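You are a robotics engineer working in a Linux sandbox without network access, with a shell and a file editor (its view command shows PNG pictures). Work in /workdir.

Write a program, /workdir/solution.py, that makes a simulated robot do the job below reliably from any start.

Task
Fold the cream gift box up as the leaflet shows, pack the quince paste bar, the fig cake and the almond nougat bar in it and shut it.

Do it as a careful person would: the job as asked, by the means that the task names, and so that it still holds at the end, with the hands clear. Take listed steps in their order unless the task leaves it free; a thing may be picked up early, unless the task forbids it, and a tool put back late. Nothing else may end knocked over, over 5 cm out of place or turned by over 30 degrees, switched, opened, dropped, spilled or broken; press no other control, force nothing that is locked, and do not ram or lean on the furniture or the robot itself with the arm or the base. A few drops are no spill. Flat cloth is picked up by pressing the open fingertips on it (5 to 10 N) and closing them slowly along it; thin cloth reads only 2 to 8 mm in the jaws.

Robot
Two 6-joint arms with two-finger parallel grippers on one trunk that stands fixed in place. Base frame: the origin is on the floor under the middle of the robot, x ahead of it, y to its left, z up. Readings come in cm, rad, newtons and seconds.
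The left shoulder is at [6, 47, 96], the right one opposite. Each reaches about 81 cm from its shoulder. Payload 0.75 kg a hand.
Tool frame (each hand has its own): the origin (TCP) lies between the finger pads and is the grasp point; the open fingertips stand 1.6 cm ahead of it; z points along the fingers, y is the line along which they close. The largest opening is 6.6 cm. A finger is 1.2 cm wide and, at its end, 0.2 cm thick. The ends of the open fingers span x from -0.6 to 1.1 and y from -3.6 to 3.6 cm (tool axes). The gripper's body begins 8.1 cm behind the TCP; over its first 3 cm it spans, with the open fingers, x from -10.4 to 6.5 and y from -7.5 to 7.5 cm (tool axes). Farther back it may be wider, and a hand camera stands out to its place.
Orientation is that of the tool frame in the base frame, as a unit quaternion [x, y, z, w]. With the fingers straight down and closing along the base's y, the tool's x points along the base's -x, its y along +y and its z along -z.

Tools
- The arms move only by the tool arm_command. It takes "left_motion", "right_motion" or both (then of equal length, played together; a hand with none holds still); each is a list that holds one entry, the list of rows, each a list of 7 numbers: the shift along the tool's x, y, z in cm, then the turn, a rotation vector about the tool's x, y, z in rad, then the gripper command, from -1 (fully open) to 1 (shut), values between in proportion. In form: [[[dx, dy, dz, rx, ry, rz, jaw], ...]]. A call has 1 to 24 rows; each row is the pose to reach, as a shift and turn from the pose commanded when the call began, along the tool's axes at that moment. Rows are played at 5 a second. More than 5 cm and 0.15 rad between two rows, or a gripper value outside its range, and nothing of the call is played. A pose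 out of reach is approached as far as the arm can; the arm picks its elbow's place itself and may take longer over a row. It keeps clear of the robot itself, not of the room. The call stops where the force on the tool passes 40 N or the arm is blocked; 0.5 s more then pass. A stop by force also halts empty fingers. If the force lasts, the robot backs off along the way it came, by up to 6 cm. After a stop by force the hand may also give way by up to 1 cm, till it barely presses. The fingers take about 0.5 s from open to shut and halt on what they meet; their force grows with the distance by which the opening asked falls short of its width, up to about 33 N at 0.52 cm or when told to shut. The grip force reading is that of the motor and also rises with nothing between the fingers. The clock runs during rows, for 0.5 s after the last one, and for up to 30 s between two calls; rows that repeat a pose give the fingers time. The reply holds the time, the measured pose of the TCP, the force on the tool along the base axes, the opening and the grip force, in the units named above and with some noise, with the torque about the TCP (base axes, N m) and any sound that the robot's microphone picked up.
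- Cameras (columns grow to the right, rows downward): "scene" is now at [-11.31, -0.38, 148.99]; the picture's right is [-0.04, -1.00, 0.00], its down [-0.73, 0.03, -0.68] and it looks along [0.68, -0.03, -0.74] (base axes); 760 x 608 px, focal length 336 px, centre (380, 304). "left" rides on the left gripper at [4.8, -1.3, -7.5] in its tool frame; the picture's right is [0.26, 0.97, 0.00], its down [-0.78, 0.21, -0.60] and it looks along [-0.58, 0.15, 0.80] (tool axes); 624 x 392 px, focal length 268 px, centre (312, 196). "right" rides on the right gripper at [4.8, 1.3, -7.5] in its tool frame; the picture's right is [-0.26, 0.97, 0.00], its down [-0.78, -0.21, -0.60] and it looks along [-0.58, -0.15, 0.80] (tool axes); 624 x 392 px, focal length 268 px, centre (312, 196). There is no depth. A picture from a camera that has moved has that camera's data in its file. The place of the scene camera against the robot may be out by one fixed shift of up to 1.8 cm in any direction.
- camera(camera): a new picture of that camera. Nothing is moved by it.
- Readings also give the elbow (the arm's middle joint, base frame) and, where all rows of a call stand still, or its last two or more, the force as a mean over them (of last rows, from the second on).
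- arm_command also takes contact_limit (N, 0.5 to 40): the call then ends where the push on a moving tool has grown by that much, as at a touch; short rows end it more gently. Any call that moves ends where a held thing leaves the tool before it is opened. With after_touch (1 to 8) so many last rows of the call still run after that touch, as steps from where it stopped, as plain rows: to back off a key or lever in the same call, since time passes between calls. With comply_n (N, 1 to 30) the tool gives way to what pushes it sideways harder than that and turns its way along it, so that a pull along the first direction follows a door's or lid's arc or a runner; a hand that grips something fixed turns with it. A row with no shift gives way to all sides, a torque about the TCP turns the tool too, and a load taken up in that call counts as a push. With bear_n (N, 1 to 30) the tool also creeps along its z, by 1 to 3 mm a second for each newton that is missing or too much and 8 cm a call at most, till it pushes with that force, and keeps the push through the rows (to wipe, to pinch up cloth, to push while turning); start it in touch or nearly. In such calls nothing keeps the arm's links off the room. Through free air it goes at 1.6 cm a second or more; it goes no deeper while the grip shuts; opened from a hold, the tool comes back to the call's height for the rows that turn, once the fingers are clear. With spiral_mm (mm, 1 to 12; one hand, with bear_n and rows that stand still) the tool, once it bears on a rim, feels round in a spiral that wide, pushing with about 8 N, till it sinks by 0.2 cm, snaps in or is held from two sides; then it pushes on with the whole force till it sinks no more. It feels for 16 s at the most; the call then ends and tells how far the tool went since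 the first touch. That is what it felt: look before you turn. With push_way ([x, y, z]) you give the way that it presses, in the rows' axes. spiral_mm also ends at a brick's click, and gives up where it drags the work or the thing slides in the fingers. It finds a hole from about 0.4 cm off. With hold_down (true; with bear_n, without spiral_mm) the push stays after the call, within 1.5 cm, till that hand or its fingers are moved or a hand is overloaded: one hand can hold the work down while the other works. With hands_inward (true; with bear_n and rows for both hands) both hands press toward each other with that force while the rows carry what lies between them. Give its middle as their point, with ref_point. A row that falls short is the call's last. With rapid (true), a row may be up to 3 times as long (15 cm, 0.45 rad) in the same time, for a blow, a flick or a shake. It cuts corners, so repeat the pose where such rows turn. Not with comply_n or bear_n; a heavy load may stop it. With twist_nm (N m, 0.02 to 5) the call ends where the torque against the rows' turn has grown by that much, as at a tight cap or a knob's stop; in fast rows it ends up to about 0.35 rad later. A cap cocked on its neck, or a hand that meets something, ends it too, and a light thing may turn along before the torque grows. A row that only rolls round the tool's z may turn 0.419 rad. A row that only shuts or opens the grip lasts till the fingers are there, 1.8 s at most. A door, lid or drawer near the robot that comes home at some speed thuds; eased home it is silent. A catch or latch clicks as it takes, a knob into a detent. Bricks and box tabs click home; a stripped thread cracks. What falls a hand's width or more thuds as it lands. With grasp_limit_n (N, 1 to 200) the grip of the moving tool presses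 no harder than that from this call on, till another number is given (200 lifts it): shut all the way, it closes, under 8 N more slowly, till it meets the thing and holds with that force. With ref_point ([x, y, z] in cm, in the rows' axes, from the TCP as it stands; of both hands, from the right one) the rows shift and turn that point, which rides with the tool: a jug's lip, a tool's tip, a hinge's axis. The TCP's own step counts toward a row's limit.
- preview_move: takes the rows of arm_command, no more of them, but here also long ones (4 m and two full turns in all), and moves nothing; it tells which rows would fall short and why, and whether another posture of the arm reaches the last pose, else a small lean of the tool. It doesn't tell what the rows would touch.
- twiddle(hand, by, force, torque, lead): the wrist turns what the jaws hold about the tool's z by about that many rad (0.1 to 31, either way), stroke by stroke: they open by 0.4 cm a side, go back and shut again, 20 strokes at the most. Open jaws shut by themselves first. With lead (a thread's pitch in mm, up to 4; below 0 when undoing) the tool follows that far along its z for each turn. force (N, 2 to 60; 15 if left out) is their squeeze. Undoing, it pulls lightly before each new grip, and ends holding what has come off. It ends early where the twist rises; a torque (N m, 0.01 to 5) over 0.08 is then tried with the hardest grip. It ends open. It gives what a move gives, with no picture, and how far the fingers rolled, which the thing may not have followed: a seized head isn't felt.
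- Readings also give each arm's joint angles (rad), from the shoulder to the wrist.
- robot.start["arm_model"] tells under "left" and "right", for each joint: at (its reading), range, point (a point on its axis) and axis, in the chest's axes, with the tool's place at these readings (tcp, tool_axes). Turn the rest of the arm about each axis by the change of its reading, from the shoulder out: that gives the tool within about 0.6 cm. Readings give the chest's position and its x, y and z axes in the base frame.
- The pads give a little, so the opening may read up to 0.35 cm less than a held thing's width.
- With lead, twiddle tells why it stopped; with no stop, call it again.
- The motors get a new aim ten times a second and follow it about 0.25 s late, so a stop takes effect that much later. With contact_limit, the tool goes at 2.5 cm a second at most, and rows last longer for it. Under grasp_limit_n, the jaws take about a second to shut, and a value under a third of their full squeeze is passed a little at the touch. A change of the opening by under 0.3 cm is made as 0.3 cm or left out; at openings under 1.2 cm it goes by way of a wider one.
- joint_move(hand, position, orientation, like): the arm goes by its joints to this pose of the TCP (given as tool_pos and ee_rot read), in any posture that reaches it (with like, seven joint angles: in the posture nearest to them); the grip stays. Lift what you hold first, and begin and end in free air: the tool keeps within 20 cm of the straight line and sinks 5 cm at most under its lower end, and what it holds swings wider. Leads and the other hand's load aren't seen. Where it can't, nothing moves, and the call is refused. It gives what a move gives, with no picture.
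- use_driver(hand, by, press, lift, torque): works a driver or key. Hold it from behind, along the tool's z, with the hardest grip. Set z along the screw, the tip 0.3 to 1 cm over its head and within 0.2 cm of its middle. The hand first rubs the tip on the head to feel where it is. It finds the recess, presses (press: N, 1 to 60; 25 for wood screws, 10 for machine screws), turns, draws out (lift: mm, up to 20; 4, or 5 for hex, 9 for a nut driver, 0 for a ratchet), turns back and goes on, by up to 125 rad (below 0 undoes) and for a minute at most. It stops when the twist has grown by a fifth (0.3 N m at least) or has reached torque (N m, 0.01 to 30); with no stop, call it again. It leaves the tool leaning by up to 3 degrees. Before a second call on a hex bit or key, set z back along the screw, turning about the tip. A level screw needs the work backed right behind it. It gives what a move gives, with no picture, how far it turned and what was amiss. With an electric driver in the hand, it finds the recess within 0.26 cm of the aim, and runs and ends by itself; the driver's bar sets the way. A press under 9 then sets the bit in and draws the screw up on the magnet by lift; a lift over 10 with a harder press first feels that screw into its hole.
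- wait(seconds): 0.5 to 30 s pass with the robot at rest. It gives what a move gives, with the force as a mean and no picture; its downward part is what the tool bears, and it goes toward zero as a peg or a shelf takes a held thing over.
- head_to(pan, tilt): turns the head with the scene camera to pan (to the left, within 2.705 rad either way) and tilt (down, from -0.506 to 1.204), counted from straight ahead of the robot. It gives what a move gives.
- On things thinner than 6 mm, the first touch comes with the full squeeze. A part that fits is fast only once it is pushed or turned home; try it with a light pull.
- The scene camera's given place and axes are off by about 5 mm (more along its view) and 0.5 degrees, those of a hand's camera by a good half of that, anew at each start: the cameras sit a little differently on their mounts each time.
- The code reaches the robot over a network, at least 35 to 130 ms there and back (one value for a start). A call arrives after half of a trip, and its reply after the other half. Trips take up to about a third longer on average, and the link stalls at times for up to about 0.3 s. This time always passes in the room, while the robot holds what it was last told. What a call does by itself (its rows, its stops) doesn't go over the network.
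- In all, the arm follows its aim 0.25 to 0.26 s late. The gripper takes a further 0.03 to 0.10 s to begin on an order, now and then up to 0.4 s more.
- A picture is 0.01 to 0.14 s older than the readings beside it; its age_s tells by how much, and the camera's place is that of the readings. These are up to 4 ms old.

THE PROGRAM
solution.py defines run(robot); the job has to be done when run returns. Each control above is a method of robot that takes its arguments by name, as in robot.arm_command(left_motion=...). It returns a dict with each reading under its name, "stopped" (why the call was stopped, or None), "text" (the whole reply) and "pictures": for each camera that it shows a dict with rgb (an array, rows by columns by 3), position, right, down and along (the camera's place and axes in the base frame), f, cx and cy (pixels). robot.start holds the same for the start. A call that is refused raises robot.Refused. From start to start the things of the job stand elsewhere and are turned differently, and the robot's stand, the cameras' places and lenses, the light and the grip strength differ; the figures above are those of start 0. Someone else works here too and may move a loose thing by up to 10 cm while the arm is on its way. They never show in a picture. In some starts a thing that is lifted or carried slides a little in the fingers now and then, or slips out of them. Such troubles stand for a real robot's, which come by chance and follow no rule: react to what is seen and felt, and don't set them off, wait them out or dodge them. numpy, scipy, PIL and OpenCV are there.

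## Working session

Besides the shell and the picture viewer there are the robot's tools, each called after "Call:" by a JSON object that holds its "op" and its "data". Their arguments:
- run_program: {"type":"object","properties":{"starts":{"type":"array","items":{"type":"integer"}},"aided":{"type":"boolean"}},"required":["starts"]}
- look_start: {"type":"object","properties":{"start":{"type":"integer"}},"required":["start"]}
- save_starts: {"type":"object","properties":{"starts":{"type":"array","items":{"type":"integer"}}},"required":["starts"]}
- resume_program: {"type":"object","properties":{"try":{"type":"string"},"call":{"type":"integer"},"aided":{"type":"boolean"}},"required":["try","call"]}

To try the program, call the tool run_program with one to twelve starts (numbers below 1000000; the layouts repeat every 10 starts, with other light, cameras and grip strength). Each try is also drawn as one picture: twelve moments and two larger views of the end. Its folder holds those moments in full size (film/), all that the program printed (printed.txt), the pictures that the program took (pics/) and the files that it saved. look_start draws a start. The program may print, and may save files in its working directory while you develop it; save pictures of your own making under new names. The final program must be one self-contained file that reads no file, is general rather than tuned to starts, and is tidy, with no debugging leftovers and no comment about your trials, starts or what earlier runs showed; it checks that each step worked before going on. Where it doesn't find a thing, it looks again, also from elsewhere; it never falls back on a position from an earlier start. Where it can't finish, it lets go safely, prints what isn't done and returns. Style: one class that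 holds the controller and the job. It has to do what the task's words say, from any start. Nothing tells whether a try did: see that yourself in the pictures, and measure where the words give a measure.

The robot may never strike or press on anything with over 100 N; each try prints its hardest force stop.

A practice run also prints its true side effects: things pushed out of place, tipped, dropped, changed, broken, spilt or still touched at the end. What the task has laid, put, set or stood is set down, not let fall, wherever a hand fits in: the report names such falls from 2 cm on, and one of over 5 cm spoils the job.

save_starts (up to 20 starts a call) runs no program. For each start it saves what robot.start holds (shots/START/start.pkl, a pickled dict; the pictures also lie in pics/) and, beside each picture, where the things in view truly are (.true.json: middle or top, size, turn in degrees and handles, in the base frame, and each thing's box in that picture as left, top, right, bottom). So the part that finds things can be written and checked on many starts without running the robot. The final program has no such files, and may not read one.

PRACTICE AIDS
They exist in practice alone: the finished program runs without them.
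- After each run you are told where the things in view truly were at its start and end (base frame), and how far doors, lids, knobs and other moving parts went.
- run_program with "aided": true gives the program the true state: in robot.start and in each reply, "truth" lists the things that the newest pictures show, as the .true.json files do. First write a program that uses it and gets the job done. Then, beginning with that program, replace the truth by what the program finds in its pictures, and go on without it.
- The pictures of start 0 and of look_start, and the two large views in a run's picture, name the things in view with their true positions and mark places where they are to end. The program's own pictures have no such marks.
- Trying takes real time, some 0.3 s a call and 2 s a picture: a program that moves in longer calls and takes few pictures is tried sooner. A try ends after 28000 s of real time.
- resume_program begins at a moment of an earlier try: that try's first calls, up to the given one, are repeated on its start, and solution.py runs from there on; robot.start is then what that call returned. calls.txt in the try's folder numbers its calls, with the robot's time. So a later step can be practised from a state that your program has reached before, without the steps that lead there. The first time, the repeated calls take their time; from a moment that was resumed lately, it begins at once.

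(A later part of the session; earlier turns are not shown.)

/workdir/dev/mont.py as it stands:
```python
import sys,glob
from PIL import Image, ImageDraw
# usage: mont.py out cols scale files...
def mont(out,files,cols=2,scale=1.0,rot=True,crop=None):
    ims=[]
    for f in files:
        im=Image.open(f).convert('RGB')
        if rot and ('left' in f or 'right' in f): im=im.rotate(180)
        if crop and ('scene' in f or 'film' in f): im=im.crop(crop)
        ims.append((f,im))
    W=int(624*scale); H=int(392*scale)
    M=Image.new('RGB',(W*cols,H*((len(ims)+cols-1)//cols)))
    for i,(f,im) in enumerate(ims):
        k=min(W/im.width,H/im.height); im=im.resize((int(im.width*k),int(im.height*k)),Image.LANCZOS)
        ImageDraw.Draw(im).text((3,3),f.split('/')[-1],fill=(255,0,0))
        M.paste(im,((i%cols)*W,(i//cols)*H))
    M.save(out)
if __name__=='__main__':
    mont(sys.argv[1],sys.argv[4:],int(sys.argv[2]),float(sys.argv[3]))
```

View /workdir/v/a.png

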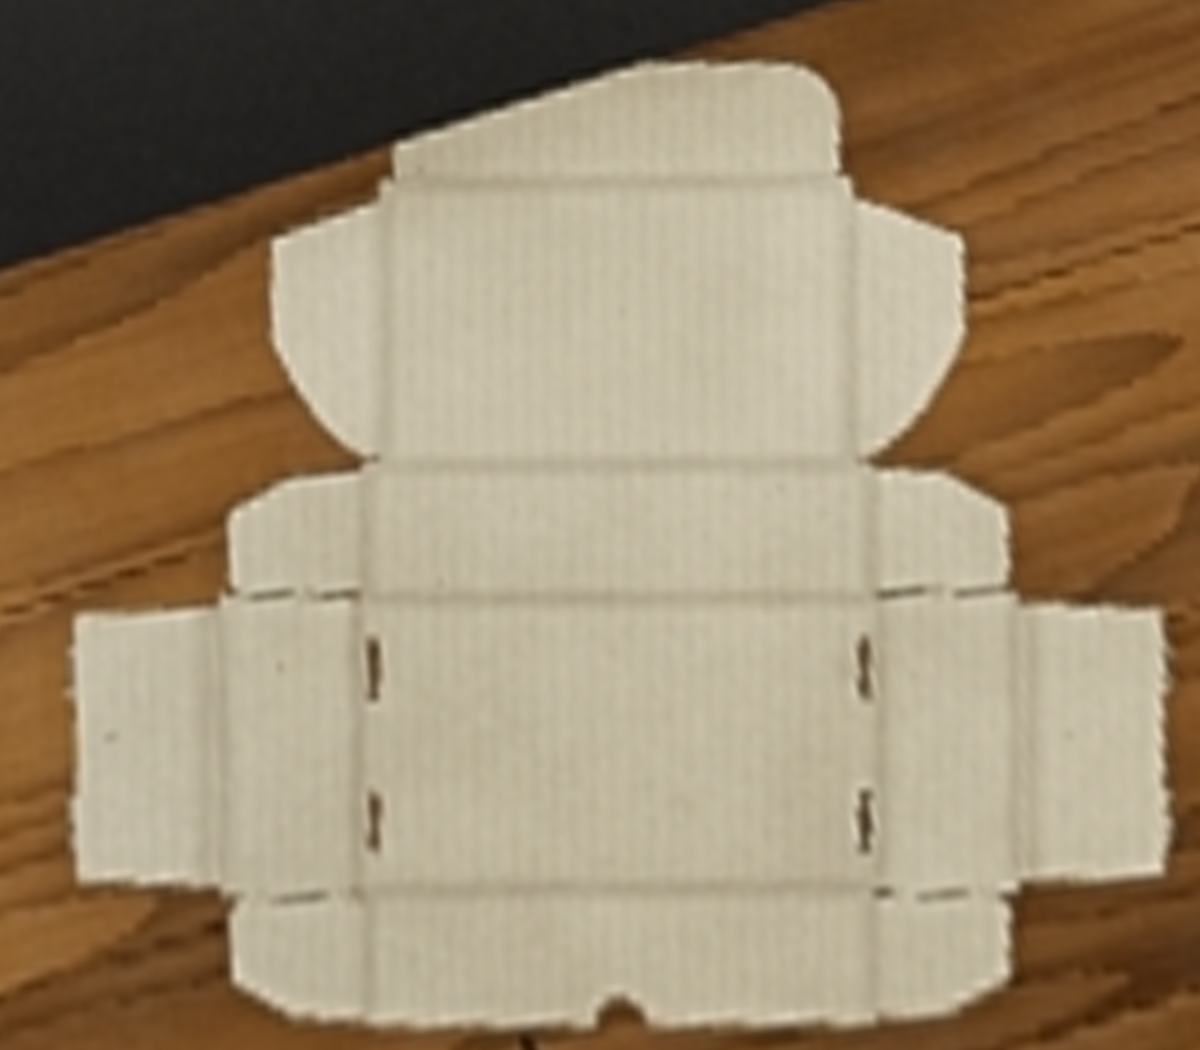

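```bash
cd /workdir; cat > dev/base.py <<'EOF'
import numpy as np, time, json, pickle
from scipy.spatial.transform import Rotation as Rot
import cv2
np.set_printoptions(precision=2,suppress=True,linewidth=200)
def unit(v):
    v=np.asarray(v,float); return v/np.linalg.norm(v)
def frame(z,y):
    z=unit(z); y=np.asarray(y,float); y=unit(y-z*(y@z)); return np.column_stack([np.cross(y,z),y,z])
def rot(axis,deg): return Rot.from_rotvec(unit(axis)*np.radians(deg)).as_matrix()
def Rz(a): return rot([0,0,1],a)
def Ry(a): return rot([0,1,0],a)
def Rx(a): return rot([1,0,0],a)
DOWN=frame([0,0,-1],[0,1,0])
SIDE={'left':1,'right':-1}
def ik(hand,p,R):
    """joint angles q1,q2,q4,q5,q6,q7 (wrist bent the usual way), wrist distance"""
    p=np.array(p,float); R=np.array(R,float)
    if hand=='left':
        M=np.diag([1,-1,1.]); p=M@p; R=M@R@M
    w=p-20.0*R[:,2]-np.array([6,-47,96.0])
    q1=np.arctan2(w[1],w[0]); r=np.hypot(w[0],w[1]); d=np.hypot(r,w[2]); a=np.hypot(6,30); b=30.0
    c=np.clip((d*d-a*a-b*b)/(2*a*b),-1,1); e=np.arccos(c); off=np.arctan2(6,30)
    q4=e+off
    q2=np.arctan2(r,w[2])-np.arctan2(b*np.sin(e),a+b*np.cos(e))-off
    F=Rz(np.degrees(q1))@Ry(np.degrees(q2+q4)-90)
    L=F.T@R; z=L[:,2]
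    q6=np.arccos(np.clip(z[0],-1,1)); q5=np.arctan2(z[1],-z[2])
    G=(Rx(np.degrees(q5))@Ry(np.degrees(q6))).T@L[:,1]
    q7=np.arctan2(G[2],G[1])
    return np.array([q1,q2,q4,q5,q6,q7]),d

class Base:
    def __init__(s,robot):
        s.r=robot; s.last=robot.start
        s.aim={h:s.meas(h) for h in SIDE}
        s.jaw={h:-1.0 for h in SIDE}
        s.T={}; s.note(robot.start); s.f=open('log.txt','w'); s.verbose=True
    def log(s,*a):
        print(*a,file=s.f); s.f.flush()
    def note(s,r):
        s.seen=[]
        for t in r.get('truth',[]):
            n=t['name'].replace('cream gift box ','').replace('cream gift box','box'); s.T[n]=t; s.seen.append(n)
    def meas(s,h):
        return np.array(s.last[h+'_tool_pos'],float), Rot.from_quat(s.last[h+'_ee_rot']).as_matrix()
    def force(s,h): return np.array(s.last[h+'_contact_force'])
    def path(s,h,pts,step=3.0,rstep=0.13):
        out=[]; p0,R0=s.aim[h]; j0=s.jaw[h]
        for w in pts:
            p=p0 if w[0] is None else np.asarray(w[0],float); R=R0 if len(w)<2 or w[1] is None else w[1]; j=j0 if len(w)<3 or w[2] is None else w[2]
            rv=Rot.from_matrix(R0.T@R).as_rotvec()
            n=int(max(1,np.ceil(np.linalg.norm(p-p0)/step-1e-6),np.ceil(np.linalg.norm(rv)/rstep)))
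            out+=[(p0+(p-p0)*k/n,R0@Rot.from_rotvec(rv*k/n).as_matrix(),j) for k in range(1,n+1)]
            p0,R0,j0=p,R,j
        return out
    def play(s,paths,**kw):
        n=max(len(v) for v in paths.values())
        paths={h:v+[v[-1]]*(n-len(v)) for h,v in paths.items()}
        for h,v in paths.items():
            for p,R,j in v:
                q,d=ik(h,p,R)
                if d>60.3 or q[4]>2.19 or abs(q[5])>3.05 or abs(q[3])>3.05: s.log('UNREACH',h,p,q,d); break
        for i in range(0,n,24):
            args={}
            for h,v in paths.items():
                a,A=s.aim[h]
                args[h+'_motion']=[[[*map(float,A.T@(q-a)),*map(float,Rot.from_matrix(A.T@Q).as_rotvec()),float(j)] for q,Q,j in v[i:i+24]]]
            s.last=s.r.arm_command(**args,**kw)
            for h,v in paths.items():
                e=v[i:i+24][-1]; s.aim[h]=e[:2]; s.jaw[h]=e[2]
            extra=[l for l in s.last['text'].split('\n') if not l.startswith(('t:','left_','right_','chest','head','left joints','right joints'))]
            if extra: s.log('   TEXT',extra)
            if s.last['stopped'] or 'bear_n' in kw:
                for h in paths: s.aim[h]=s.meas(h)
                if s.last['stopped']: break
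        if s.verbose:
            for h,v in paths.items():
                m,M=s.meas(h); p,R=v[-1][:2]
                s.log(f"{s.last['t']:.1f}",h[0],'at',m,'err',m-p,np.round(np.degrees(Rot.from_matrix(M@R.T).as_rotvec()),1),'F',s.force(h),'w',s.last[h+'_gripper_width'])
        return s.last
    def go(s,h,pts,step=3.0,rstep=0.13,hold=0,**kw):
        v=s.path(h,pts,step,rstep); return s.play({h:v+[v[-1]]*hold},**kw)
    def move(s,h,p=None,R=None,jaw=None,**kw): return s.go(h,[(p,R,jaw)],**kw)
    def both(s,L,Rr,step=3.0,rstep=0.13,hold=0,**kw):
        a=s.path('left',L,step,rstep); b=s.path('right',Rr,step,rstep)
        return s.play({'left':a+[a[-1]]*hold,'right':b+[b[-1]]*hold},**kw)
    def pic(s,c):
        r=s.r.camera(camera=c); s.note(r); return r['pictures'][c]
    def state(s,c='scene',tag=''):
        p=s.pic(c); b=s.T['box']
        s.log('STATE',tag,b['centre'],b['yaw'],b['tilt'],{n:s.T[n]['now'] for n in s.seen if 'now' in s.T[n] and abs(s.T[n]['now'])>0.5})
        return p
    def boxframe(s):
        b=s.T['box']; return np.array([*b['centre'][:2],74.0]),Rz(b['yaw'])
EOF
cat > dev/e3.py <<'EOF'
def run(robot):
    b=Base(robot)
    for h in SIDE: b.log(ik(h,*b.meas(h)),robot.start[h+'_joint angles'])
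    b.both([((32,35,100),DOWN)],[((32,-35,100),DOWN)])
    robot.head_to(pan=0.0,tilt=0.95)
    b.state()
    c,B=b.boxframe()
    p=c+B@[0,4,0]
    b.move('right',p+[0,0,12],DOWN); b.pic('right')
    b.move('right',p+[0,0,6]); b.pic('right')
    b.move('right',p+[0,0,3.0])
    for z in np.arange(2.8,0.1,-0.2):
        b.move('right',p+[0,0,z],hold=2)
    b.state('right')
    b.move('right',p+[-3,0,0.6],step=1); b.state('right')
    b.move('right',p+[-3,3,0.6],step=1); b.state('right')
    b.move('right',R=Rz(-30)@DOWN,rstep=0.08); b.state('right')
    for z in np.arange(0.8,3.1,0.2):
        b.move('right',p+[-3,3,z],hold=2)
    b.move('right',p+[-3,3,10]); b.state()
EOF
cat dev/base.py dev/e3.py > solution.py
```

```text
(no output)
```

Call:
{"op": "run_program", "data": {"starts": [7], "aided": true}}

```text
start 7: the program ran to its end; ended at 46 s after 43 calls; force stops 0; side effects: none; picture: runs/004_start7/film.png
truly, at the start (base frame, cm): cream gift box middle [37.3, -10.1, 74.1], turned -60.0 degrees; quince paste bar middle [36.7, 33.9, 75.0], turned -105.0 degrees; cream gift box inside top [37.6, -9.9, 74.3], turned -60.0 degrees; fig cake middle [46.9, 31.6, 75.0], turned 27.0 degrees; almond nougat bar middle [30.0, -37.5, 75.0], turned -171.0 degrees; cream gift box left inner wall middle [27.8, 6.3, 74.1], turned to 0.0 degrees (shut 90.0, open 0.0); cream gift box left wall top middle [29.3, 3.8, 74.1], turned to 0.0 degrees (shut 90.0, open 0.0); cream gift box left back ear middle [38.2, 4.9, 74.1], turned to 0.0 degrees (shut 90.0, open 0.0); cream gift box front wall middle [30.1, -14.3, 74.1], turned to 0.0 degrees (shut 90.0, open 0.0); cream gift box left outer wall middle [30.8, 1.2, 74.1], turned to -0.0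 degrees (shut 90.0, open 0.0); cream gift box right front ear middle [36.4, -25.0, 74.1], turned to -0.0 degrees (shut 90.0, open 0.0); cream gift box left lid wing middle [46.2, 8.0, 74.1], turned to 0.0 degrees (shut 90.0, open 0.0); cream gift box right outer wall middle [43.8, -21.3, 74.1], turned to -0.0 degrees (shut 90.0, open 0.0); cream gift box left front ear middle [23.9, -3.4, 74.1], turned to -0.0 degrees (shut 90.0, open 0.0); cream gift box right wall top middle [45.3, -23.9, 74.1], turned to 0.0 degrees (shut 90.0, open 0.0); cream gift box back wall middle [44.6, -5.8, 74.1], turned to -0.0 degrees (shut 90.0, open 0.0)
truly, at the end (base frame, cm): cream gift box middle [35.6, -8.0, 74.2], turned -61.0 degrees; quince paste bar middle [36.7, 33.9, 75.0], turned -105.0 degrees; cream gift box inside top [35.9, -7.8, 74.3], turned -61.0 degrees; fig cake middle [46.9, 31.6, 75.0], turned 27.0 degrees; almond nougat bar middle [30.0, -37.5, 75.0], turned -171.0 degrees; cream gift box back wall middle [42.9, -3.9, 74.1], turned to -0.0 degrees (shut 90.0, open 0.0); cream gift box front wall middle [28.3, -12.1, 74.2], turned to 0.0 degrees (shut 90.0, open 0.0); cream gift box left outer wall middle [29.3, 3.3, 74.2], turned to 0.0 degrees (shut 90.0, open 0.0); cream gift box left back ear middle [36.7, 6.9, 74.2], turned to 0.0 degrees (shut 90.0, open 0.0); cream gift box right outer wall middle [41.9, -19.4, 74.2], turned to 0.0 degrees (shut 90.0, open 0.0); cream gift box lid middle [50.1, 0.1, 74.2], turned to 0.0 degrees (shut 90.0, open 0.0); cream gift box right back ear middle [48.9, -14.9, 74.2], turned to 0.0 degrees (shut 90.0, open 0.0); cream gift box left wall top middle [27.8, 5.9, 74.2], turned to -0.0 degrees (shut 90.0, open 0.0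); cream gift box left front ear middle [22.3, -1.1, 74.2], turned to 0.0 degrees (shut 90.0, open 0.0); cream gift box right wall top middle [43.4, -22.0, 74.2], turned to -0.0 degrees (shut 90.0, open 0.0); cream gift box right front ear middle [34.5, -23.0, 74.2], turned to 0.0 degrees (shut 90.0, open 0.0)
truly, parts that move: cream gift box left inner wall turns from 90 (shut) to 0 (open) degrees: 0 at the start, 0 to 0 on the way, 0 at the end; cream gift box left wall top turns from 90 (shut) to 0 (open) degrees: 0 at the start, 0 to 0 on the way, -0 at the end; cream gift box left back ear turns from 90 (shut) to 0 (open) degrees: 0 at the start, 0 to 0 on the way, 0 at the end; cream gift box front wall turns from 90 (shut) to 0 (open) degrees: 0 at the start, 0 to 0 on the way, 0 at the end; cream gift box left outer wall turns from 90 (shut) to 0 (open) degrees: -0 at the start, -0 to -0 on the way, 0 at the end; cream gift box right front ear turns from 90 (shut) to 0 (open) degrees: -0 at the start, -0 to -0 on the way, 0 at the end; cream gift box left lid wing turns from 90 (shut) to 0 (open) degrees: 0 at the start, 0 to 0 on the way, 0 at the end; cream gift box right outer wall turns from 90 (shut) to 0 (open) degrees: -0 at the start, -0 to -0 on the way, 0 at the end
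```

```bash
cd /workdir; d=$(ls -d runs/* | tail -1); echo $d; ls $d; cat $d/log.txt
```

```text
runs/004_start7
calls.txt
film
film.png
log.txt
pics
printed.txt
solution.py
(array([ 0.9 ,  0.24,  1.33, -0.  ,  1.58,  0.9 ]), np.float64(51.09965704629715)) [0.899, 0.246, 0.0, 1.332, -0.002, 1.581, 0.894]
(array([ 0.88,  0.12,  1.44, -0.  ,  1.59,  0.87]), np.float64(49.25813278662669)) [0.878, 0.127, 0.0, 1.438, 0.0, 1.59, 0.874]
2.2 l at [32.19 34.73 99.9 ] err [ 0.19 -0.27 -0.1 ] [0.  0.6 0.1] F [ 5.8 -2.8  1.8] w 6.61
2.2 r at [ 32.21 -34.92  99.82] err [ 0.21  0.08 -0.18] [0.1 0.5 0. ] F [6.3 3.8 1.2] w 6.61
STATE  [37.3, -10.1, 74.1] -60.0 0 {}
6.2 r at [40.71 -8.35 86.08] err [-0.05 -0.25  0.08] [0.  0.2 0.1] F [-7.5 -8.7 -0.2] w 6.61
7.5 r at [41.06 -7.98 80.28] err [0.3  0.12 0.28] [ 0.3 -0.2  0. ] F [1.5 1.2 2.7] w 6.61
8.4 r at [41.14 -7.96 77.46] err [0.38 0.14 0.46] [ 0.3 -0.2  0. ] F [0.7 1.  3.2] w 6.61
9.6 r at [41.09 -8.02 77.2 ] err [0.33 0.08 0.4 ] [ 0.3 -0.1  0. ] F [0.3 0.5 3.1] w 6.61
10.8 r at [41.09 -8.   77.02] err [0.33 0.1  0.42] [ 0.3 -0.2  0. ] F [1.5 0.5 2.6] w 6.61
12.0 r at [41.01 -8.05 76.77] err [0.25 0.05 0.37] [ 0.1  0.  -0. ] F [-1.4 -2.1  3.1] w 6.61
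13.2 r at [41.05 -8.02 76.66] err [0.29 0.08 0.46] [ 0.2 -0.1  0. ] F [-1.4 -0.9  3.2] w 6.61
14.4 r at [40.99 -7.98 76.45] err [0.23 0.12 0.45] [ 0.2 -0.1  0. ] F [1.7 1.2 3.6] w 6.61
15.6 r at [41.   -7.97 76.24] err [0.24 0.13 0.44] [ 0.2 -0.2  0. ] F [ 0.5 -0.2  3.6] w 6.61
16.8 r at [41.   -7.95 76.08] err [0.24 0.15 0.48] [ 0.2 -0.2  0. ] F [-0.5 -1.3  1.9] w 6.61
18.0 r at [40.99 -7.95 75.87] err [0.23 0.15 0.47] [ 0.3 -0.2  0. ] F [ 0.3 -0.3  2.5] w 6.61
19.1 r at [40.99 -7.98 75.7 ] err [0.23 0.12 0.5 ] [ 0.2 -0.2  0. ] F [-1.2 -0.8  5. ] w 6.61
20.3 r at [41.   -7.98 75.69] err [0.24 0.12 0.69] [ 0.2 -0.2 -0.1] F [-1.4 -2.2  8.8] w 6.61
21.5 r at [41.02 -7.98 75.69] err [0.26 0.12 0.89] [ 0.2 -0.2 -0.2] F [-6.7 -6.5 10.9] w 6.61
22.7 r at [41.03 -7.98 75.69] err [0.27 0.12 1.09] [ 0.2 -0.2 -0.3] F [-3.4 -4.3 12.6] w 6.61
23.9 r at [41.04 -7.98 75.68] err [0.28 0.12 1.28] [ 0.2 -0.2 -0.5] F [-4.3 -5.1 15.9] w 6.61
25.1 r at [41.07 -7.97 75.66] err [0.31 0.13 1.46] [ 0.3 -0.3 -0.6] F [-7.5 -7.8 19.6] w 6.61
STATE  [37.3, -10.1, 74.1] -60.0 0 {}
26.6 r at [39.64 -8.3  75.73] err [ 1.88 -0.2   1.13] [ 1.1 -1.6 -0.1] F [10.9  7.   9.1] w 6.59
STATE  [36.0, -10.4, 74.1] -60.0 0 {}
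27.9 r at [39.39 -6.02 75.63] err [ 1.63 -0.92  1.03] [ 0.2 -0.8 -1.4] F [ -6.1 -13.9  20.7] w 6.61
STATE  [35.8, -8.3, 74.1] -60.0 0 {}
30.0 r at [38.12 -4.82 75.67] err [0.36 0.28 1.07] [ 0.6 -0.4  0.9] F [-6.6 -9.6 13.3] w 6.52
STATE  [35.8, -7.7, 74.2] -61.0 0 {}
31.3 r at [38.12 -4.8  75.68] err [0.36 0.3  0.88] [ 0.6 -0.4  0.8] F [-5.7 -7.9 10.1] w 6.53
32.4 r at [38.12 -4.8  75.68] err [0.36 0.3  0.68] [ 0.6 -0.4  0.7] F [-2.2 -3.   8.4] w 6.53
33.6 r at [38.1  -4.8  75.68] err [0.34 0.3  0.48] [ 0.6 -0.4  0.6] F [-1.5 -1.9  5.6] w 6.57
34.8 r at [38.09 -4.81 75.69] err [0.33 0.29 0.29] [ 0.6 -0.4  0.5] F [0.7 0.5 4.1] w 6.61
36.0 r at [38.07 -4.84 75.71] err [0.31 0.26 0.11] [ 0.4 -0.2  0.3] F [1.7 2.  0.9] w 6.61
37.2 r at [38.02 -4.87 75.72] err [ 0.26  0.23 -0.08] [ 0.3 -0.2  0.1] F [4.6 6.2 1.9] w 6.61
38.4 r at [38.   -4.88 75.74] err [ 0.24  0.22 -0.26] [ 0.3 -0.2 -0. ] F [ 5.8  6.8 -1.3] w 6.61
39.6 r at [37.93 -4.94 75.73] err [ 0.17  0.16 -0.47] [ 0.2 -0.1 -0. ] F [ 7.   8.9 -0.8] w 6.61
40.8 r at [37.87 -5.06 75.75] err [ 0.11  0.04 -0.65] [-0.1  0.1 -0. ] F [ 6.   8.  -2.7] w 6.61
42.0 r at [37.8  -5.13 75.79] err [ 0.04 -0.03 -0.81] [-0.3  0.3 -0. ] F [ 6.4 10.1 -3.4] w 6.61
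43.2 r at [37.71 -5.27 75.8 ] err [-0.05 -0.17 -1.  ] [-0.6  0.5 -0. ] F [ 2.7  3.5 -3.9] w 6.61
44.4 r at [37.69 -5.29 75.82] err [-0.07 -0.19 -1.18] [-0.6  0.5 -0. ] F [ 5.5  7.7 -4.8] w 6.61
45.6 r at [37.55 -5.4  82.58] err [-0.21 -0.3  -1.42] [-1.2  0.9 -0.1] F [ 1.2  1.4 -4. ] w 6.61
STATE  [35.6, -8.0, 74.2] -61.0 0 {}
```

```bash
cd /workdir; python3 dev/mont.py v/a.png 2 1 $(ls runs/004_start7/pics/*.png | sed -n '4,9p')
```

```text
(no output)
```

View /workdir/v/a.png

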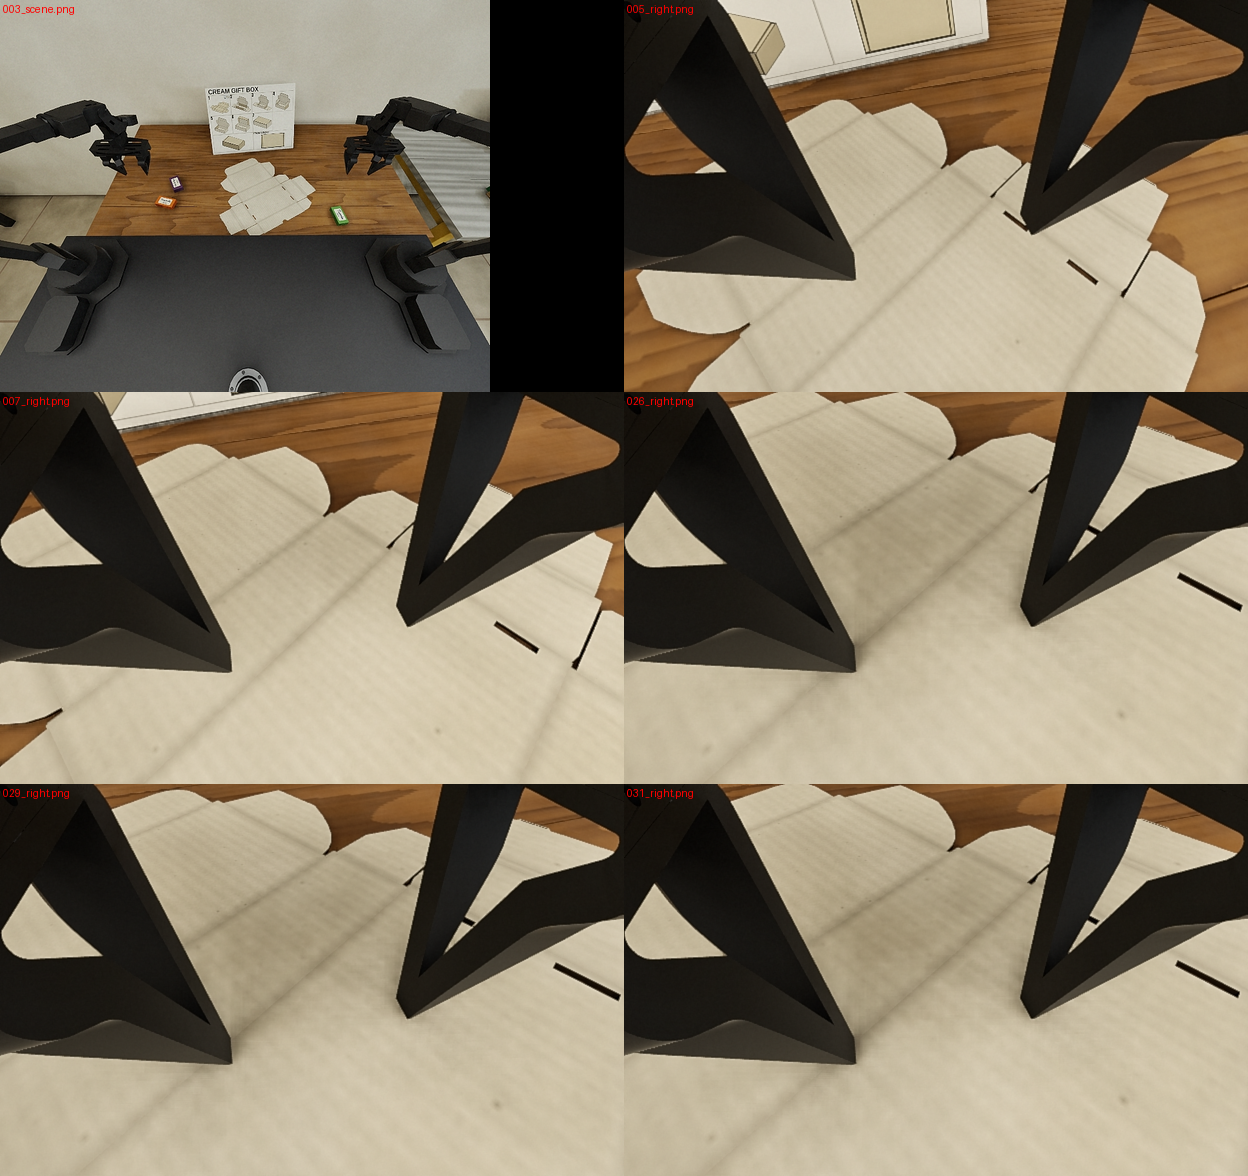

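```bash
cd /workdir; cat >> dev/base.py <<'EOF'
    def tipm(s,h,y=0.0):
        p,R=s.meas(h); return p+R@[0,y,1.6]
    def drag(s,goal,yaw,uv={'left':(-8,2),'right':(8,2)},tilt=25):
        c,B=s.boxframe(); y0=s.T['box']['yaw']; dy=(yaw-y0+180)%360-180
        Rs={h:lean(SIDE[h]*110,90-tilt) for h in SIDE}
        P=lambda h,c,B,z:(c+B@[*uv[h],z]-1.6*Rs[h][:,2],Rs[h],1)
        s.both([P('left',c,B,10)],[P('right',c,B,10)])
        s.both([P('left',c,B,-0.9)],[P('right',c,B,-0.9)],step=1.5)
        g=np.array([*goal,74.0]); n=int(max(4,abs(dy)/8))
        L={h:[P(h,c+(g-c)*k/n,Rz(y0+dy*k/n),-0.9) for k in range(1,n+1)] for h in SIDE}
        s.both(L['left'],L['right'],step=1.0)
        for it in range(2):
            e={h:(L[h][-1][0]-s.meas(h)[0])*[1,1,0] for h in SIDE}
            s.both([(s.aim['left'][0]+e['left'],)],[(s.aim['right'][0]+e['right'],)],step=0.5)
        s.both([(s.meas('left')[0]+[0,0,8],)],[(s.meas('right')[0]+[0,0,8],)],step=1.5)

def lean(az,el,roll=0.0):
    """tool whose wrist lies toward azimuth az at elevation el; roll 0: jaws close horizontally, hand camera underneath"""
    return Rz(az+180)@Ry(el-90)@DOWN@Rz(roll)
def tcp(tip,R,y=0.0): return np.asarray(tip,float)-R@[0,y,1.6]
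EOF
cat > dev/e4.py <<'EOF'
def run(robot):
    b=Base(robot)
    b.both([((32,35,100),DOWN)],[((32,-35,100),DOWN)])
    robot.head_to(pan=0.0,tilt=0.95)
    b.state()
    b.drag((38,0),-90)
    b.state()
    c,B=b.boxframe()
    Rl=lean(110,60)
    b.move('left',tcp(c+B@[0,0,6],Rl),Rl,1)
    b.move('left',tcp(c+B@[0,0,-1.2],Rl),step=1.5)
    Rr=lean(-90,45,-90)
    b.log(ik('right',tcp(c+B@[24,0,0],Rr),Rr), Rr)
    b.move('right',tcp(c+B@[24,0,12],Rr),Rr,1)
    b.move('right',tcp(c+B@[24,0,3],Rr))
    b.state('right')
    b.move('right',tcp(c+B@[24,0,-0.8],Rr),step=1)
    b.state('right')
    for u in np.arange(23,19.4,-0.5):
        b.move('right',tcp(c+B@[u,0,-0.3],Rr),step=1); b.log('tip',B.T@(b.tipm('right')-c))
    b.state('right')
    for z in (0.5,1,1.5,2,3,4):
        b.move('right',tcp(c+B@[19.5,0,z],Rr),step=1); b.log('tip',B.T@(b.tipm('right')-c))
        b.state('right')
    b.state('left')
EOF
cat dev/base.py dev/e4.py > solution.py
cat > dev/last.sh <<'EOF'
d=$(ls -d /workdir/runs/* | tail -1); echo $d; cat $d/log.txt
EOF
```

```text
(no output)
```

Call:
{"op": "run_program", "data": {"starts": [7], "aided": true}}

```text
start 7: the program ran to its end; ended at 37 s after 39 calls; force stops 0; side effects: gift is still touched; picture: runs/005_start7/film.png
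truly, at the start (base frame, cm): cream gift box middle [37.3, -10.1, 74.1], turned -60.0 degrees; quince paste bar middle [36.7, 33.9, 75.0], turned -105.0 degrees; cream gift box inside top [37.6, -9.9, 74.3], turned -60.0 degrees; fig cake middle [46.9, 31.6, 75.0], turned 27.0 degrees; almond nougat bar middle [30.0, -37.5, 75.0], turned -171.0 degrees; cream gift box left inner wall middle [27.8, 6.3, 74.1], turned to 0.0 degrees (shut 90.0, open 0.0); cream gift box left wall top middle [29.3, 3.8, 74.1], turned to 0.0 degrees (shut 90.0, open 0.0); cream gift box left back ear middle [38.2, 4.9, 74.1], turned to 0.0 degrees (shut 90.0, open 0.0); cream gift box front wall middle [30.1, -14.3, 74.1], turned to 0.0 degrees (shut 90.0, open 0.0); cream gift box left outer wall middle [30.8, 1.2, 74.1], turned to -0.0 degrees (shut 90.0, open 0.0); cream gift box right front ear middle [36.4, -25.0, 74.1], turned to -0.0 degrees (shut 90.0, open 0.0); cream gift box left lid wing middle [46.2, 8.0, 74.1], turned to 0.0 degrees (shut 90.0, open 0.0); cream gift box right outer wall middle [43.8, -21.3, 74.1], turned to -0.0 degrees (shut 90.0, open 0.0); cream gift box left front ear middle [23.9, -3.4, 74.1], turned to -0.0 degrees (shut 90.0, open 0.0); cream gift box right wall top middle [45.3, -23.9, 74.1], turned to 0.0 degrees (shut 90.0, open 0.0); cream gift box back wall middle [44.6, -5.8, 74.1], turned to -0.0 degrees (shut 90.0, open 0.0)
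truly, at the end (base frame, cm): cream gift box middle [37.8, -0.6, 74.1], turned -84.0 degrees; quince paste bar middle [36.7, 33.9, 75.0], turned -105.0 degrees; cream gift box inside top [38.2, -0.5, 74.3], turned -84.0 degrees; fig cake middle [46.9, 31.6, 75.0], turned 27.0 degrees; almond nougat bar middle [30.0, -37.5, 75.0], turned -171.0 degrees; cream gift box front wall middle [29.5, -1.4, 74.2], turned to 0.1 degrees (shut 90.0, open 0.0); cream gift box back wall middle [46.2, 0.2, 74.1], turned to 0.0 degrees (shut 90.0, open 0.0); cream gift box left outer wall middle [36.6, 12.4, 74.2], turned to 0.0 degrees (shut 90.0, open 0.0); cream gift box right outer wall middle [39.1, -13.5, 74.2], turned to 0.0 degrees (shut 90.0, open 0.0); cream gift box left front ear middle [28.4, 11.1, 74.2], turned to 0.0 degrees (shut 90.0, open 0.0); cream gift box left back ear middle [44.9, 12.7, 74.2], turned to 0.1 degrees (shut 90.0, open 0.0); cream gift box left wall top middle [36.3, 15.3, 74.2], turned to -0.0 degrees (shut 90.0, open 0.0); cream gift box right wall top middle [39.4, -16.5, 74.2], turned to 0.0 degrees (shut 90.0, open 0.0); cream gift box right front ear middle [30.8, -13.8, 74.2], turned to 0.0 degrees (shut 90.0, open 0.0); cream gift box right inner wall middle [39.7, -19.4, 74.2], turned to -0.0 degrees (shut 90.0, open 0.0); cream gift box right back ear middle [47.3, -12.2, 74.2], turned to 0.0 degrees (shut 90.0, open 0.0)
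truly, parts that move: cream gift box left inner wall turns from 90 (shut) to 0 (open) degrees: 0 at the start, 0 to 0 on the way, -0 at the end; cream gift box left wall top turns from 90 (shut) to 0 (open) degrees: 0 at the start, 0 to 0 on the way, -0 at the end; cream gift box left back ear turns from 90 (shut) to 0 (open) degrees: 0 at the start, 0 to 0.1 on the way, 0.1 at the end; cream gift box front wall turns from 90 (shut) to 0 (open) degrees: 0 at the start, 0 to 0.1 on the way, 0.1 at the end; cream gift box left outer wall turns from 90 (shut) to 0 (open) degrees: -0 at the start, -0 to 0.2 on the way, 0 at the end; cream gift box right front ear turns from 90 (shut) to 0 (open) degrees: -0 at the start, -0 to -0 on the way, 0 at the end; cream gift box left lid wing turns from 90 (shut) to 0 (open) degrees: 0 at the start, 0 to 0 on the way, 0 at the end; cream gift box right outer wall turns from 90 (shut) to 0 (open) degrees: -0 at the start, -0 to -0 on the way, 0 at the end
```

```bash
cd /workdir; sh dev/last.sh; d=$(ls -d runs/* | tail -1); python3 dev/mont.py v/a.png 3 0.7 $(ls $d/pics/*.png | sed -n '5,16p')
```

```text
/workdir/runs/005_start7
2.2 l at [32.16 34.7  99.94] err [ 0.16 -0.3  -0.06] [0.  0.6 0.1] F [ 5.8 -2.9  1.8] w 6.61
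2.2 r at [ 32.22 -34.92  99.81] err [ 0.22  0.08 -0.19] [0.1 0.5 0. ] F [6.3 3.8 1.1] w 6.61
STATE  [37.3, -10.1, 74.1] -60.0 0 {}
6.9 l at [34.85 -1.24 85.48] err [0.05 0.3  0.03] [0.3 0.2 0.2] F [-4.2  6.7  0.8] w 0.0
6.9 r at [ 42.45 -16.73  85.55] err [-0.35 -0.07  0.1 ] [-0.   0.5 -0.3] F [-6.1 -3.9  1.7] w 0.0
9.1 l at [35.18 -1.65 75.92] err [ 0.38 -0.11  1.37] [-0.5 -0.6  0.1] F [-8.8 14.3 20.5] w 0.0
9.1 r at [ 43.33 -16.32  75.8 ] err [0.53 0.34 1.25] [ 1.  -0.6 -0.2] F [-5.6 -5.5 18.2] w 0.0
12.3 l at [38.47  5.93 76.03] err [-1.3  -2.71  1.48] [-1.8 -0.9 -2.4] F [-0.9 -8.  11.4] w 0.0
12.3 r at [42.29 -9.69 76.02] err [ 2.52 -1.05  1.47] [ 1.1 -1.7 -2.5] F [ 2.1 -5.9 11.1] w 0.0
14.3 l at [39.92  8.58 76.05] err [-1.15 -2.76  1.5 ] [-1.9 -1.2 -2.4] F [-2.6 -5.9 12.2] w 0.0
14.3 r at [39.7  -7.86 76.03] err [ 2.45 -0.28  1.48] [ 1.5 -1.7 -2. ] F [8.5 2.3 8.4] w 0.0
15.3 l at [40.12  9.02 76.03] err [-0.8  -2.38  1.48] [-1.8 -1.2 -2.1] F [ 0.6 -8.3  9.9] w 0.0
15.3 r at [38.98 -7.84 76.04] err [1.66 0.52 1.49] [ 1.7 -1.7 -1.3] F [10.2  6.9  6. ] w 0.0
17.3 l at [39.89  9.24 82.82] err [-0.23  0.22 -1.21] [ 0.8  1.1 -0. ] F [ 1.3 -0.8 -5.2] w 0.0
17.3 r at [38.5  -8.13 82.74] err [-0.48 -0.29 -1.3 ] [-1.1  1.1  0.2] F [ 0.1  0.6 -6.1] w 0.0
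STATE  [37.2, 0.3, 74.2] -85.0 0 {}
18.6 l at [36.9   1.23 81.62] err [-0.03  0.18  0.23] [ 0.3  0.3 -0.3] F [-4.1  6.1  3.4] w 0.0
20.1 l at [37.52  0.45 75.95] err [ 0.59 -0.6   1.76] [-1.3 -0.8  0.1] F [-6.7  9.3 20.2] w 0.0
(array([0.24, 0.62, 2.11, 1.39, 0.77, 2.15]), np.float64(34.92111877819403)) [[ 1.   -0.    0.  ]
 [-0.   -0.71  0.71]
 [-0.   -0.71 -0.71]]
UNREACH right [ 39.21 -20.23  86.31] [0.41 0.27 2.14 1.18 0.65 3.14] 34.29920681263084
   TEXT ['right hand out of reach, approached as far as the arm can: row 11 (row 11: joint 6 at its end (1 is at the shoulder); short by 0.5 cm and 0.052 rad)']
22.9 r at [ 39.21 -19.55  85.8 ] err [-0.08  5.19 -1.33] [ -2.4  17.4 -27.1] F [ 5.5  3.1 -5.9] w 0.0
   TEXT ['right hand out of reach, approached as far as the arm can: row 1 (row 1: joint 6 at its end (1 is at the shoulder); short by 2.6 cm and 0.0 rad)']
23.7 r at [ 39.17 -19.58  85.77] err [-0.12  5.16  7.64] [ -2.6  17.3 -27. ] F [ 4.4  2.5 -3.5] w 0.0
STATE  [37.8, -0.5, 74.1] -84.0 0 {}
   TEXT ['right hand out of reach, approached as far as the arm can: row 1 (row 1: joint 6 at its end (1 is at the shoulder); short by 0.6 cm and 0.0 rad)']
24.6 r at [ 39.12 -19.56  85.67] err [-0.17  5.18 11.34] [ -2.8  17.1 -27.1] F [ 3.5  1.8 -1.7] w 0.0
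STATE  [37.8, -0.5, 74.1] -84.0 0 {}
25.7 r at [ 39.25 -18.78  86.06] err [ 0.05  4.96 11.23] [ -3.   17.1 -27. ] F [-5.6 -2.4  0.7] w 0.0
tip [18.18  0.63 10.85]
26.5 r at [ 39.51 -18.32  86.1 ] err [ 0.35  4.93 11.27] [ -2.9  16.9 -26.9] F [-4.8 -3.8  1.6] w 0.0
tip [17.74  0.93 10.89]
27.4 r at [ 39.8  -17.87  86.03] err [ 0.68  4.88 11.2 ] [ -3.   16.9 -26.9] F [-5.1 -3.5  2.3] w 0.0
tip [17.32  1.26 10.82]
28.1 r at [ 40.   -17.38  86.07] err [ 0.93  4.87 11.24] [ -3.   16.8 -27. ] F [-5.9 -3.8  1.9] w 0.0
tip [16.85  1.51 10.86]
28.9 r at [ 40.11 -16.94  86.02] err [ 1.08  4.81 11.19] [ -3.   16.9 -26.9] F [-6.2 -4.6  2.5] w 0.0
tip [16.42  1.65 10.81]
29.7 r at [ 40.34 -16.36  86.03] err [ 1.35  4.89 11.2 ] [ -3.   16.9 -26.9] F [-6.  -4.   2.1] w 0.0
tip [15.86  1.93 10.82]
30.5 r at [ 40.41 -15.91  85.9 ] err [ 1.47  4.85 11.07] [ -3.   16.9 -26.9] F [-5.6 -3.6  1.8] w 0.0
tip [15.42  2.04 10.69]
31.3 r at [ 40.73 -15.48  85.89] err [ 1.83  4.78 11.06] [ -3.   16.9 -26.9] F [-6.3 -3.8  1.7] w 0.0
tip [15.02  2.4  10.68]
STATE  [37.8, -0.5, 74.1] -84.0 0 {}
32.2 r at [ 40.87 -15.46  86.1 ] err [ 1.97  4.8  10.47] [ -3.5  17.1 -27. ] F [-3.6 -1.5 -0.9] w 0.0
tip [15.02  2.53 10.88]
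STATE  [37.8, -0.5, 74.1] -84.0 0 {}
33.1 r at [ 40.92 -15.42  86.23] err [ 2.02  4.84 10.1 ] [ -3.7  17.4 -26.8] F [-2.3 -0.8 -3.3] w 0.0
tip [14.98  2.57 11.  ]
STATE  [37.8, -0.6, 74.1] -84.0 0 {}
34.0 r at [ 41.03 -15.5   86.39] err [2.13 4.76 9.76] [ -4.1  17.8 -26.9] F [-0.5  0.2 -3.8] w 0.0
tip [15.08  2.67 11.16]
STATE  [37.8, -0.6, 74.1] -84.0 0 {}
34.8 r at [ 41.09 -15.45  86.81] err [2.19 4.81 9.68] [ -4.1  17.8 -26.9] F [ 0.   0.2 -6.2] w 0.0
tip [15.03  2.73 11.58]
STATE  [37.8, -0.6, 74.1] -84.0 0 {}
35.7 r at [ 41.41 -15.52  87.65] err [2.51 4.74 9.52] [ -4.1  17.9 -26.9] F [ 0.5  0.7 -5.5] w 0.0
tip [15.13  3.04 12.42]
STATE  [37.8, -0.6, 74.1] -84.0 0 {}
36.6 r at [ 41.73 -15.47  88.58] err [2.83 4.79 9.45] [ -4.1  17.9 -27. ] F [ 0.1  1.8 -5.1] w 0.0
tip [15.11  3.37 13.35]
STATE  [37.8, -0.6, 74.1] -84.0 0 {}
STATE  [37.8, -0.6, 74.1] -84.0 0 {}
```

View /workdir/v/a.png

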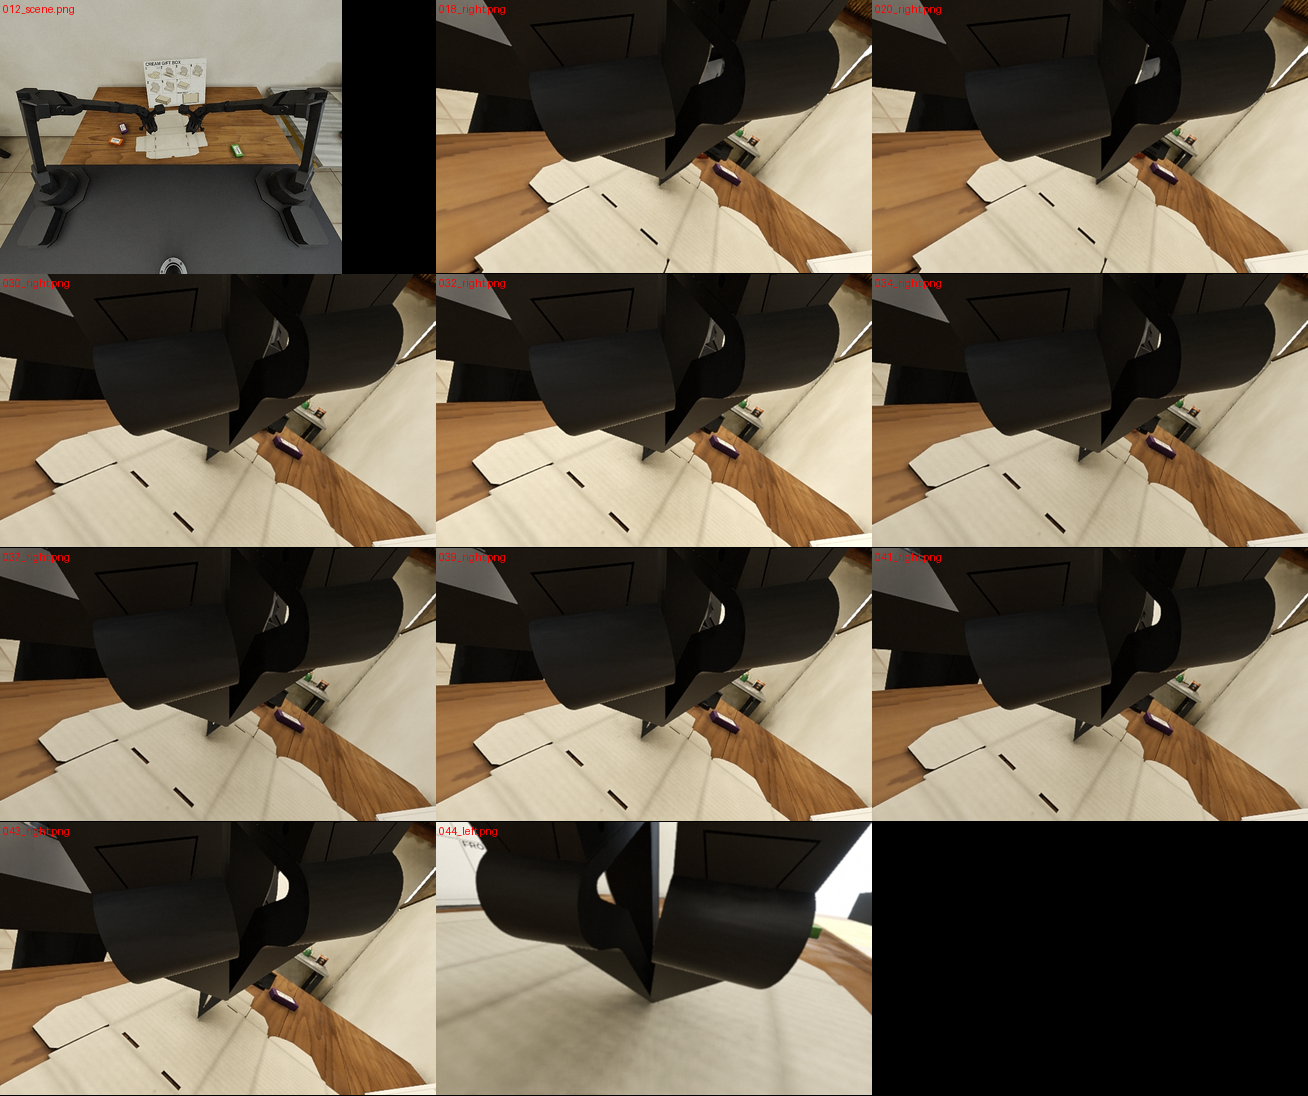

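```bash
cd /workdir; sed -n 8,16p runs/005_start7/calls.txt; cat > dev/e4b.py <<'EOF'
def run(robot):
    b=Base(robot); b.jaw={'left':1,'right':1}
    b.state()
    c,B=b.boxframe()
    Rr=lean(-85,45,90)
    b.move('right',tcp(c+B@[24,0,10],Rr),Rr,1)
    b.move('right',tcp(c+B@[24,0,3],Rr))
    b.move('right',tcp(c+B@[24,0,-0.8],Rr),step=1)
    b.state('right')
    for u in np.arange(22.5,19.4,-1):
        b.move('right',tcp(c+B@[u,0,-0.3],Rr),step=1); b.log('tip',B.T@(b.tipm('right')-c))
    b.state('right')
    for z in (0.7,1.5,2.5,4):
        b.move('right',tcp(c+B@[19.5,0,z],Rr),step=1); b.log('tip',B.T@(b.tipm('right')-c))
        b.state('right')
    b.state('scene')
EOF
cat dev/base.py dev/e4b.py > solution.py
```

```text
8 15.3 s arm_command
9 17.3 s arm_command
10 17.3 s camera
11 18.6 s arm_command
12 20.1 s arm_command
13 22.9 s arm_command
14 23.7 s arm_command
15 23.8 s camera
16 24.6 s arm_command
```

Call:
{"op": "resume_program", "data": {"try": "005_start7", "call": 12, "aided": true}}

```text
start 7: the program ran to its end; ended at 33 s after 19 calls; force stops 0; side effects: gift is still touched; picture: runs/006_start7/film.png
truly, at the start (base frame, cm): cream gift box middle [37.3, -10.1, 74.1], turned -60.0 degrees; quince paste bar middle [36.7, 33.9, 75.0], turned -105.0 degrees; cream gift box inside top [37.6, -9.9, 74.3], turned -60.0 degrees; fig cake middle [46.9, 31.6, 75.0], turned 27.0 degrees; almond nougat bar middle [30.0, -37.5, 75.0], turned -171.0 degrees; cream gift box left inner wall middle [27.8, 6.3, 74.1], turned to 0.0 degrees (shut 90.0, open 0.0); cream gift box left wall top middle [29.3, 3.8, 74.1], turned to 0.0 degrees (shut 90.0, open 0.0); cream gift box left back ear middle [38.2, 4.9, 74.1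], turned to 0.0 degrees (shut 90.0, open 0.0); cream gift box front wall middle [30.1, -14.3, 74.1], turned to 0.0 degrees (shut 90.0, open 0.0); cream gift box left outer wall middle [30.8, 1.2, 74.1], turned to -0.0 degrees (shut 90.0, open 0.0); cream gift box right front ear middle [36.4, -25.0, 74.1], turned to -0.0 degrees (shut 90.0, open 0.0); cream gift box left lid wing middle [46.2, 8.0, 74.1], turned to 0.0 degrees (shut 90.0, open 0.0); cream gift box right outer wall middle [43.8, -21.3, 74.1], turned to -0.0 degrees (shut 90.0, open 0.0); cream gift box left front ear middle [23.9, -3.4, 74.1], turned to -0.0 degrees (shut 90.0, open 0.0); cream gift box right wall top middle [45.3, -23.9, 74.1], turned to 0.0 degrees (shut 90.0, open 0.0); cream gift box back wall middle [44.6, -5.8, 74.1], turned to -0.0 degrees (shut 90.0, open 0.0)
truly, at the end (base frame, cm): cream gift box middle [37.8, -0.6, 74.1], turned -84.0 degrees; quince paste bar middle [36.7, 33.9, 75.0], turned -105.0 degrees; cream gift box inside top [38.2, -0.5, 74.3], turned -84.0 degrees; fig cake middle [46.9, 31.6, 75.0], turned 27.0 degrees; almond nougat bar middle [30.0, -37.5, 75.0], turned -171.0 degrees; cream gift box right inner wall middle [39.7, -19.4, 74.2], turned to -0.0 degrees (shut 90.0, open 0.0); cream gift box right wall top middle [39.4, -16.5, 74.2], turned to 0.0 degrees (shut 90.0, open 0.0); cream gift box front wall middle [29.5, -1.4, 74.2], turned to 0.1 degrees (shut 90.0, open 0.0); cream gift box back wall middle [46.2, 0.3, 74.1], turned to 0.0 degrees (shut 90.0, open 0.0); cream gift box right outer wall middle [39.1, -13.5, 74.2], turned to 0.0 degrees (shut 90.0, open 0.0); cream gift box right back ear middle [47.3, -12.2, 74.2], turned to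 0.0 degrees (shut 90.0, open 0.0); cream gift box left outer wall middle [36.6, 12.4, 74.2], turned to 0.0 degrees (shut 90.0, open 0.0); cream gift box right front ear middle [30.8, -13.8, 74.2], turned to 0.0 degrees (shut 90.0, open 0.0); cream gift box left front ear middle [28.4, 11.1, 74.2], turned to 0.0 degrees (shut 90.0, open 0.0); cream gift box left back ear middle [44.9, 12.7, 74.2], turned to 0.1 degrees (shut 90.0, open 0.0); cream gift box left wall top middle [36.3, 15.4, 74.2], turned to -0.0 degrees (shut 90.0, open 0.0)
truly, parts that move: cream gift box left inner wall turns from 90 (shut) to 0 (open) degrees: 0 at the start, 0 to 0 on the way, -0 at the end; cream gift box left wall top turns from 90 (shut) to 0 (open) degrees: 0 at the start, 0 to 0 on the way, -0 at the end; cream gift box left back ear turns from 90 (shut) to 0 (open) degrees: 0 at the start, 0 to 0.1 on the way, 0.1 at the end; cream gift box front wall turns from 90 (shut) to 0 (open) degrees: 0 at the start, 0 to 0.1 on the way, 0.1 at the end; cream gift box left outer wall turns from 90 (shut) to 0 (open) degrees: -0 at the start, -0 to 0.2 on the way, 0 at the end; cream gift box right front ear turns from 90 (shut) to 0 (open) degrees: -0 at the start, -0 to -0 on the way, 0 at the end; cream gift box left lid wing turns from 90 (shut) to 0 (open) degrees: 0 at the start, 0 to 0 on the way, 0 at the end; cream gift box right outer wall turns from 90 (shut) to 0 (open) degrees: -0 at the start, -0 to -0 on the way, 0 at the end
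```

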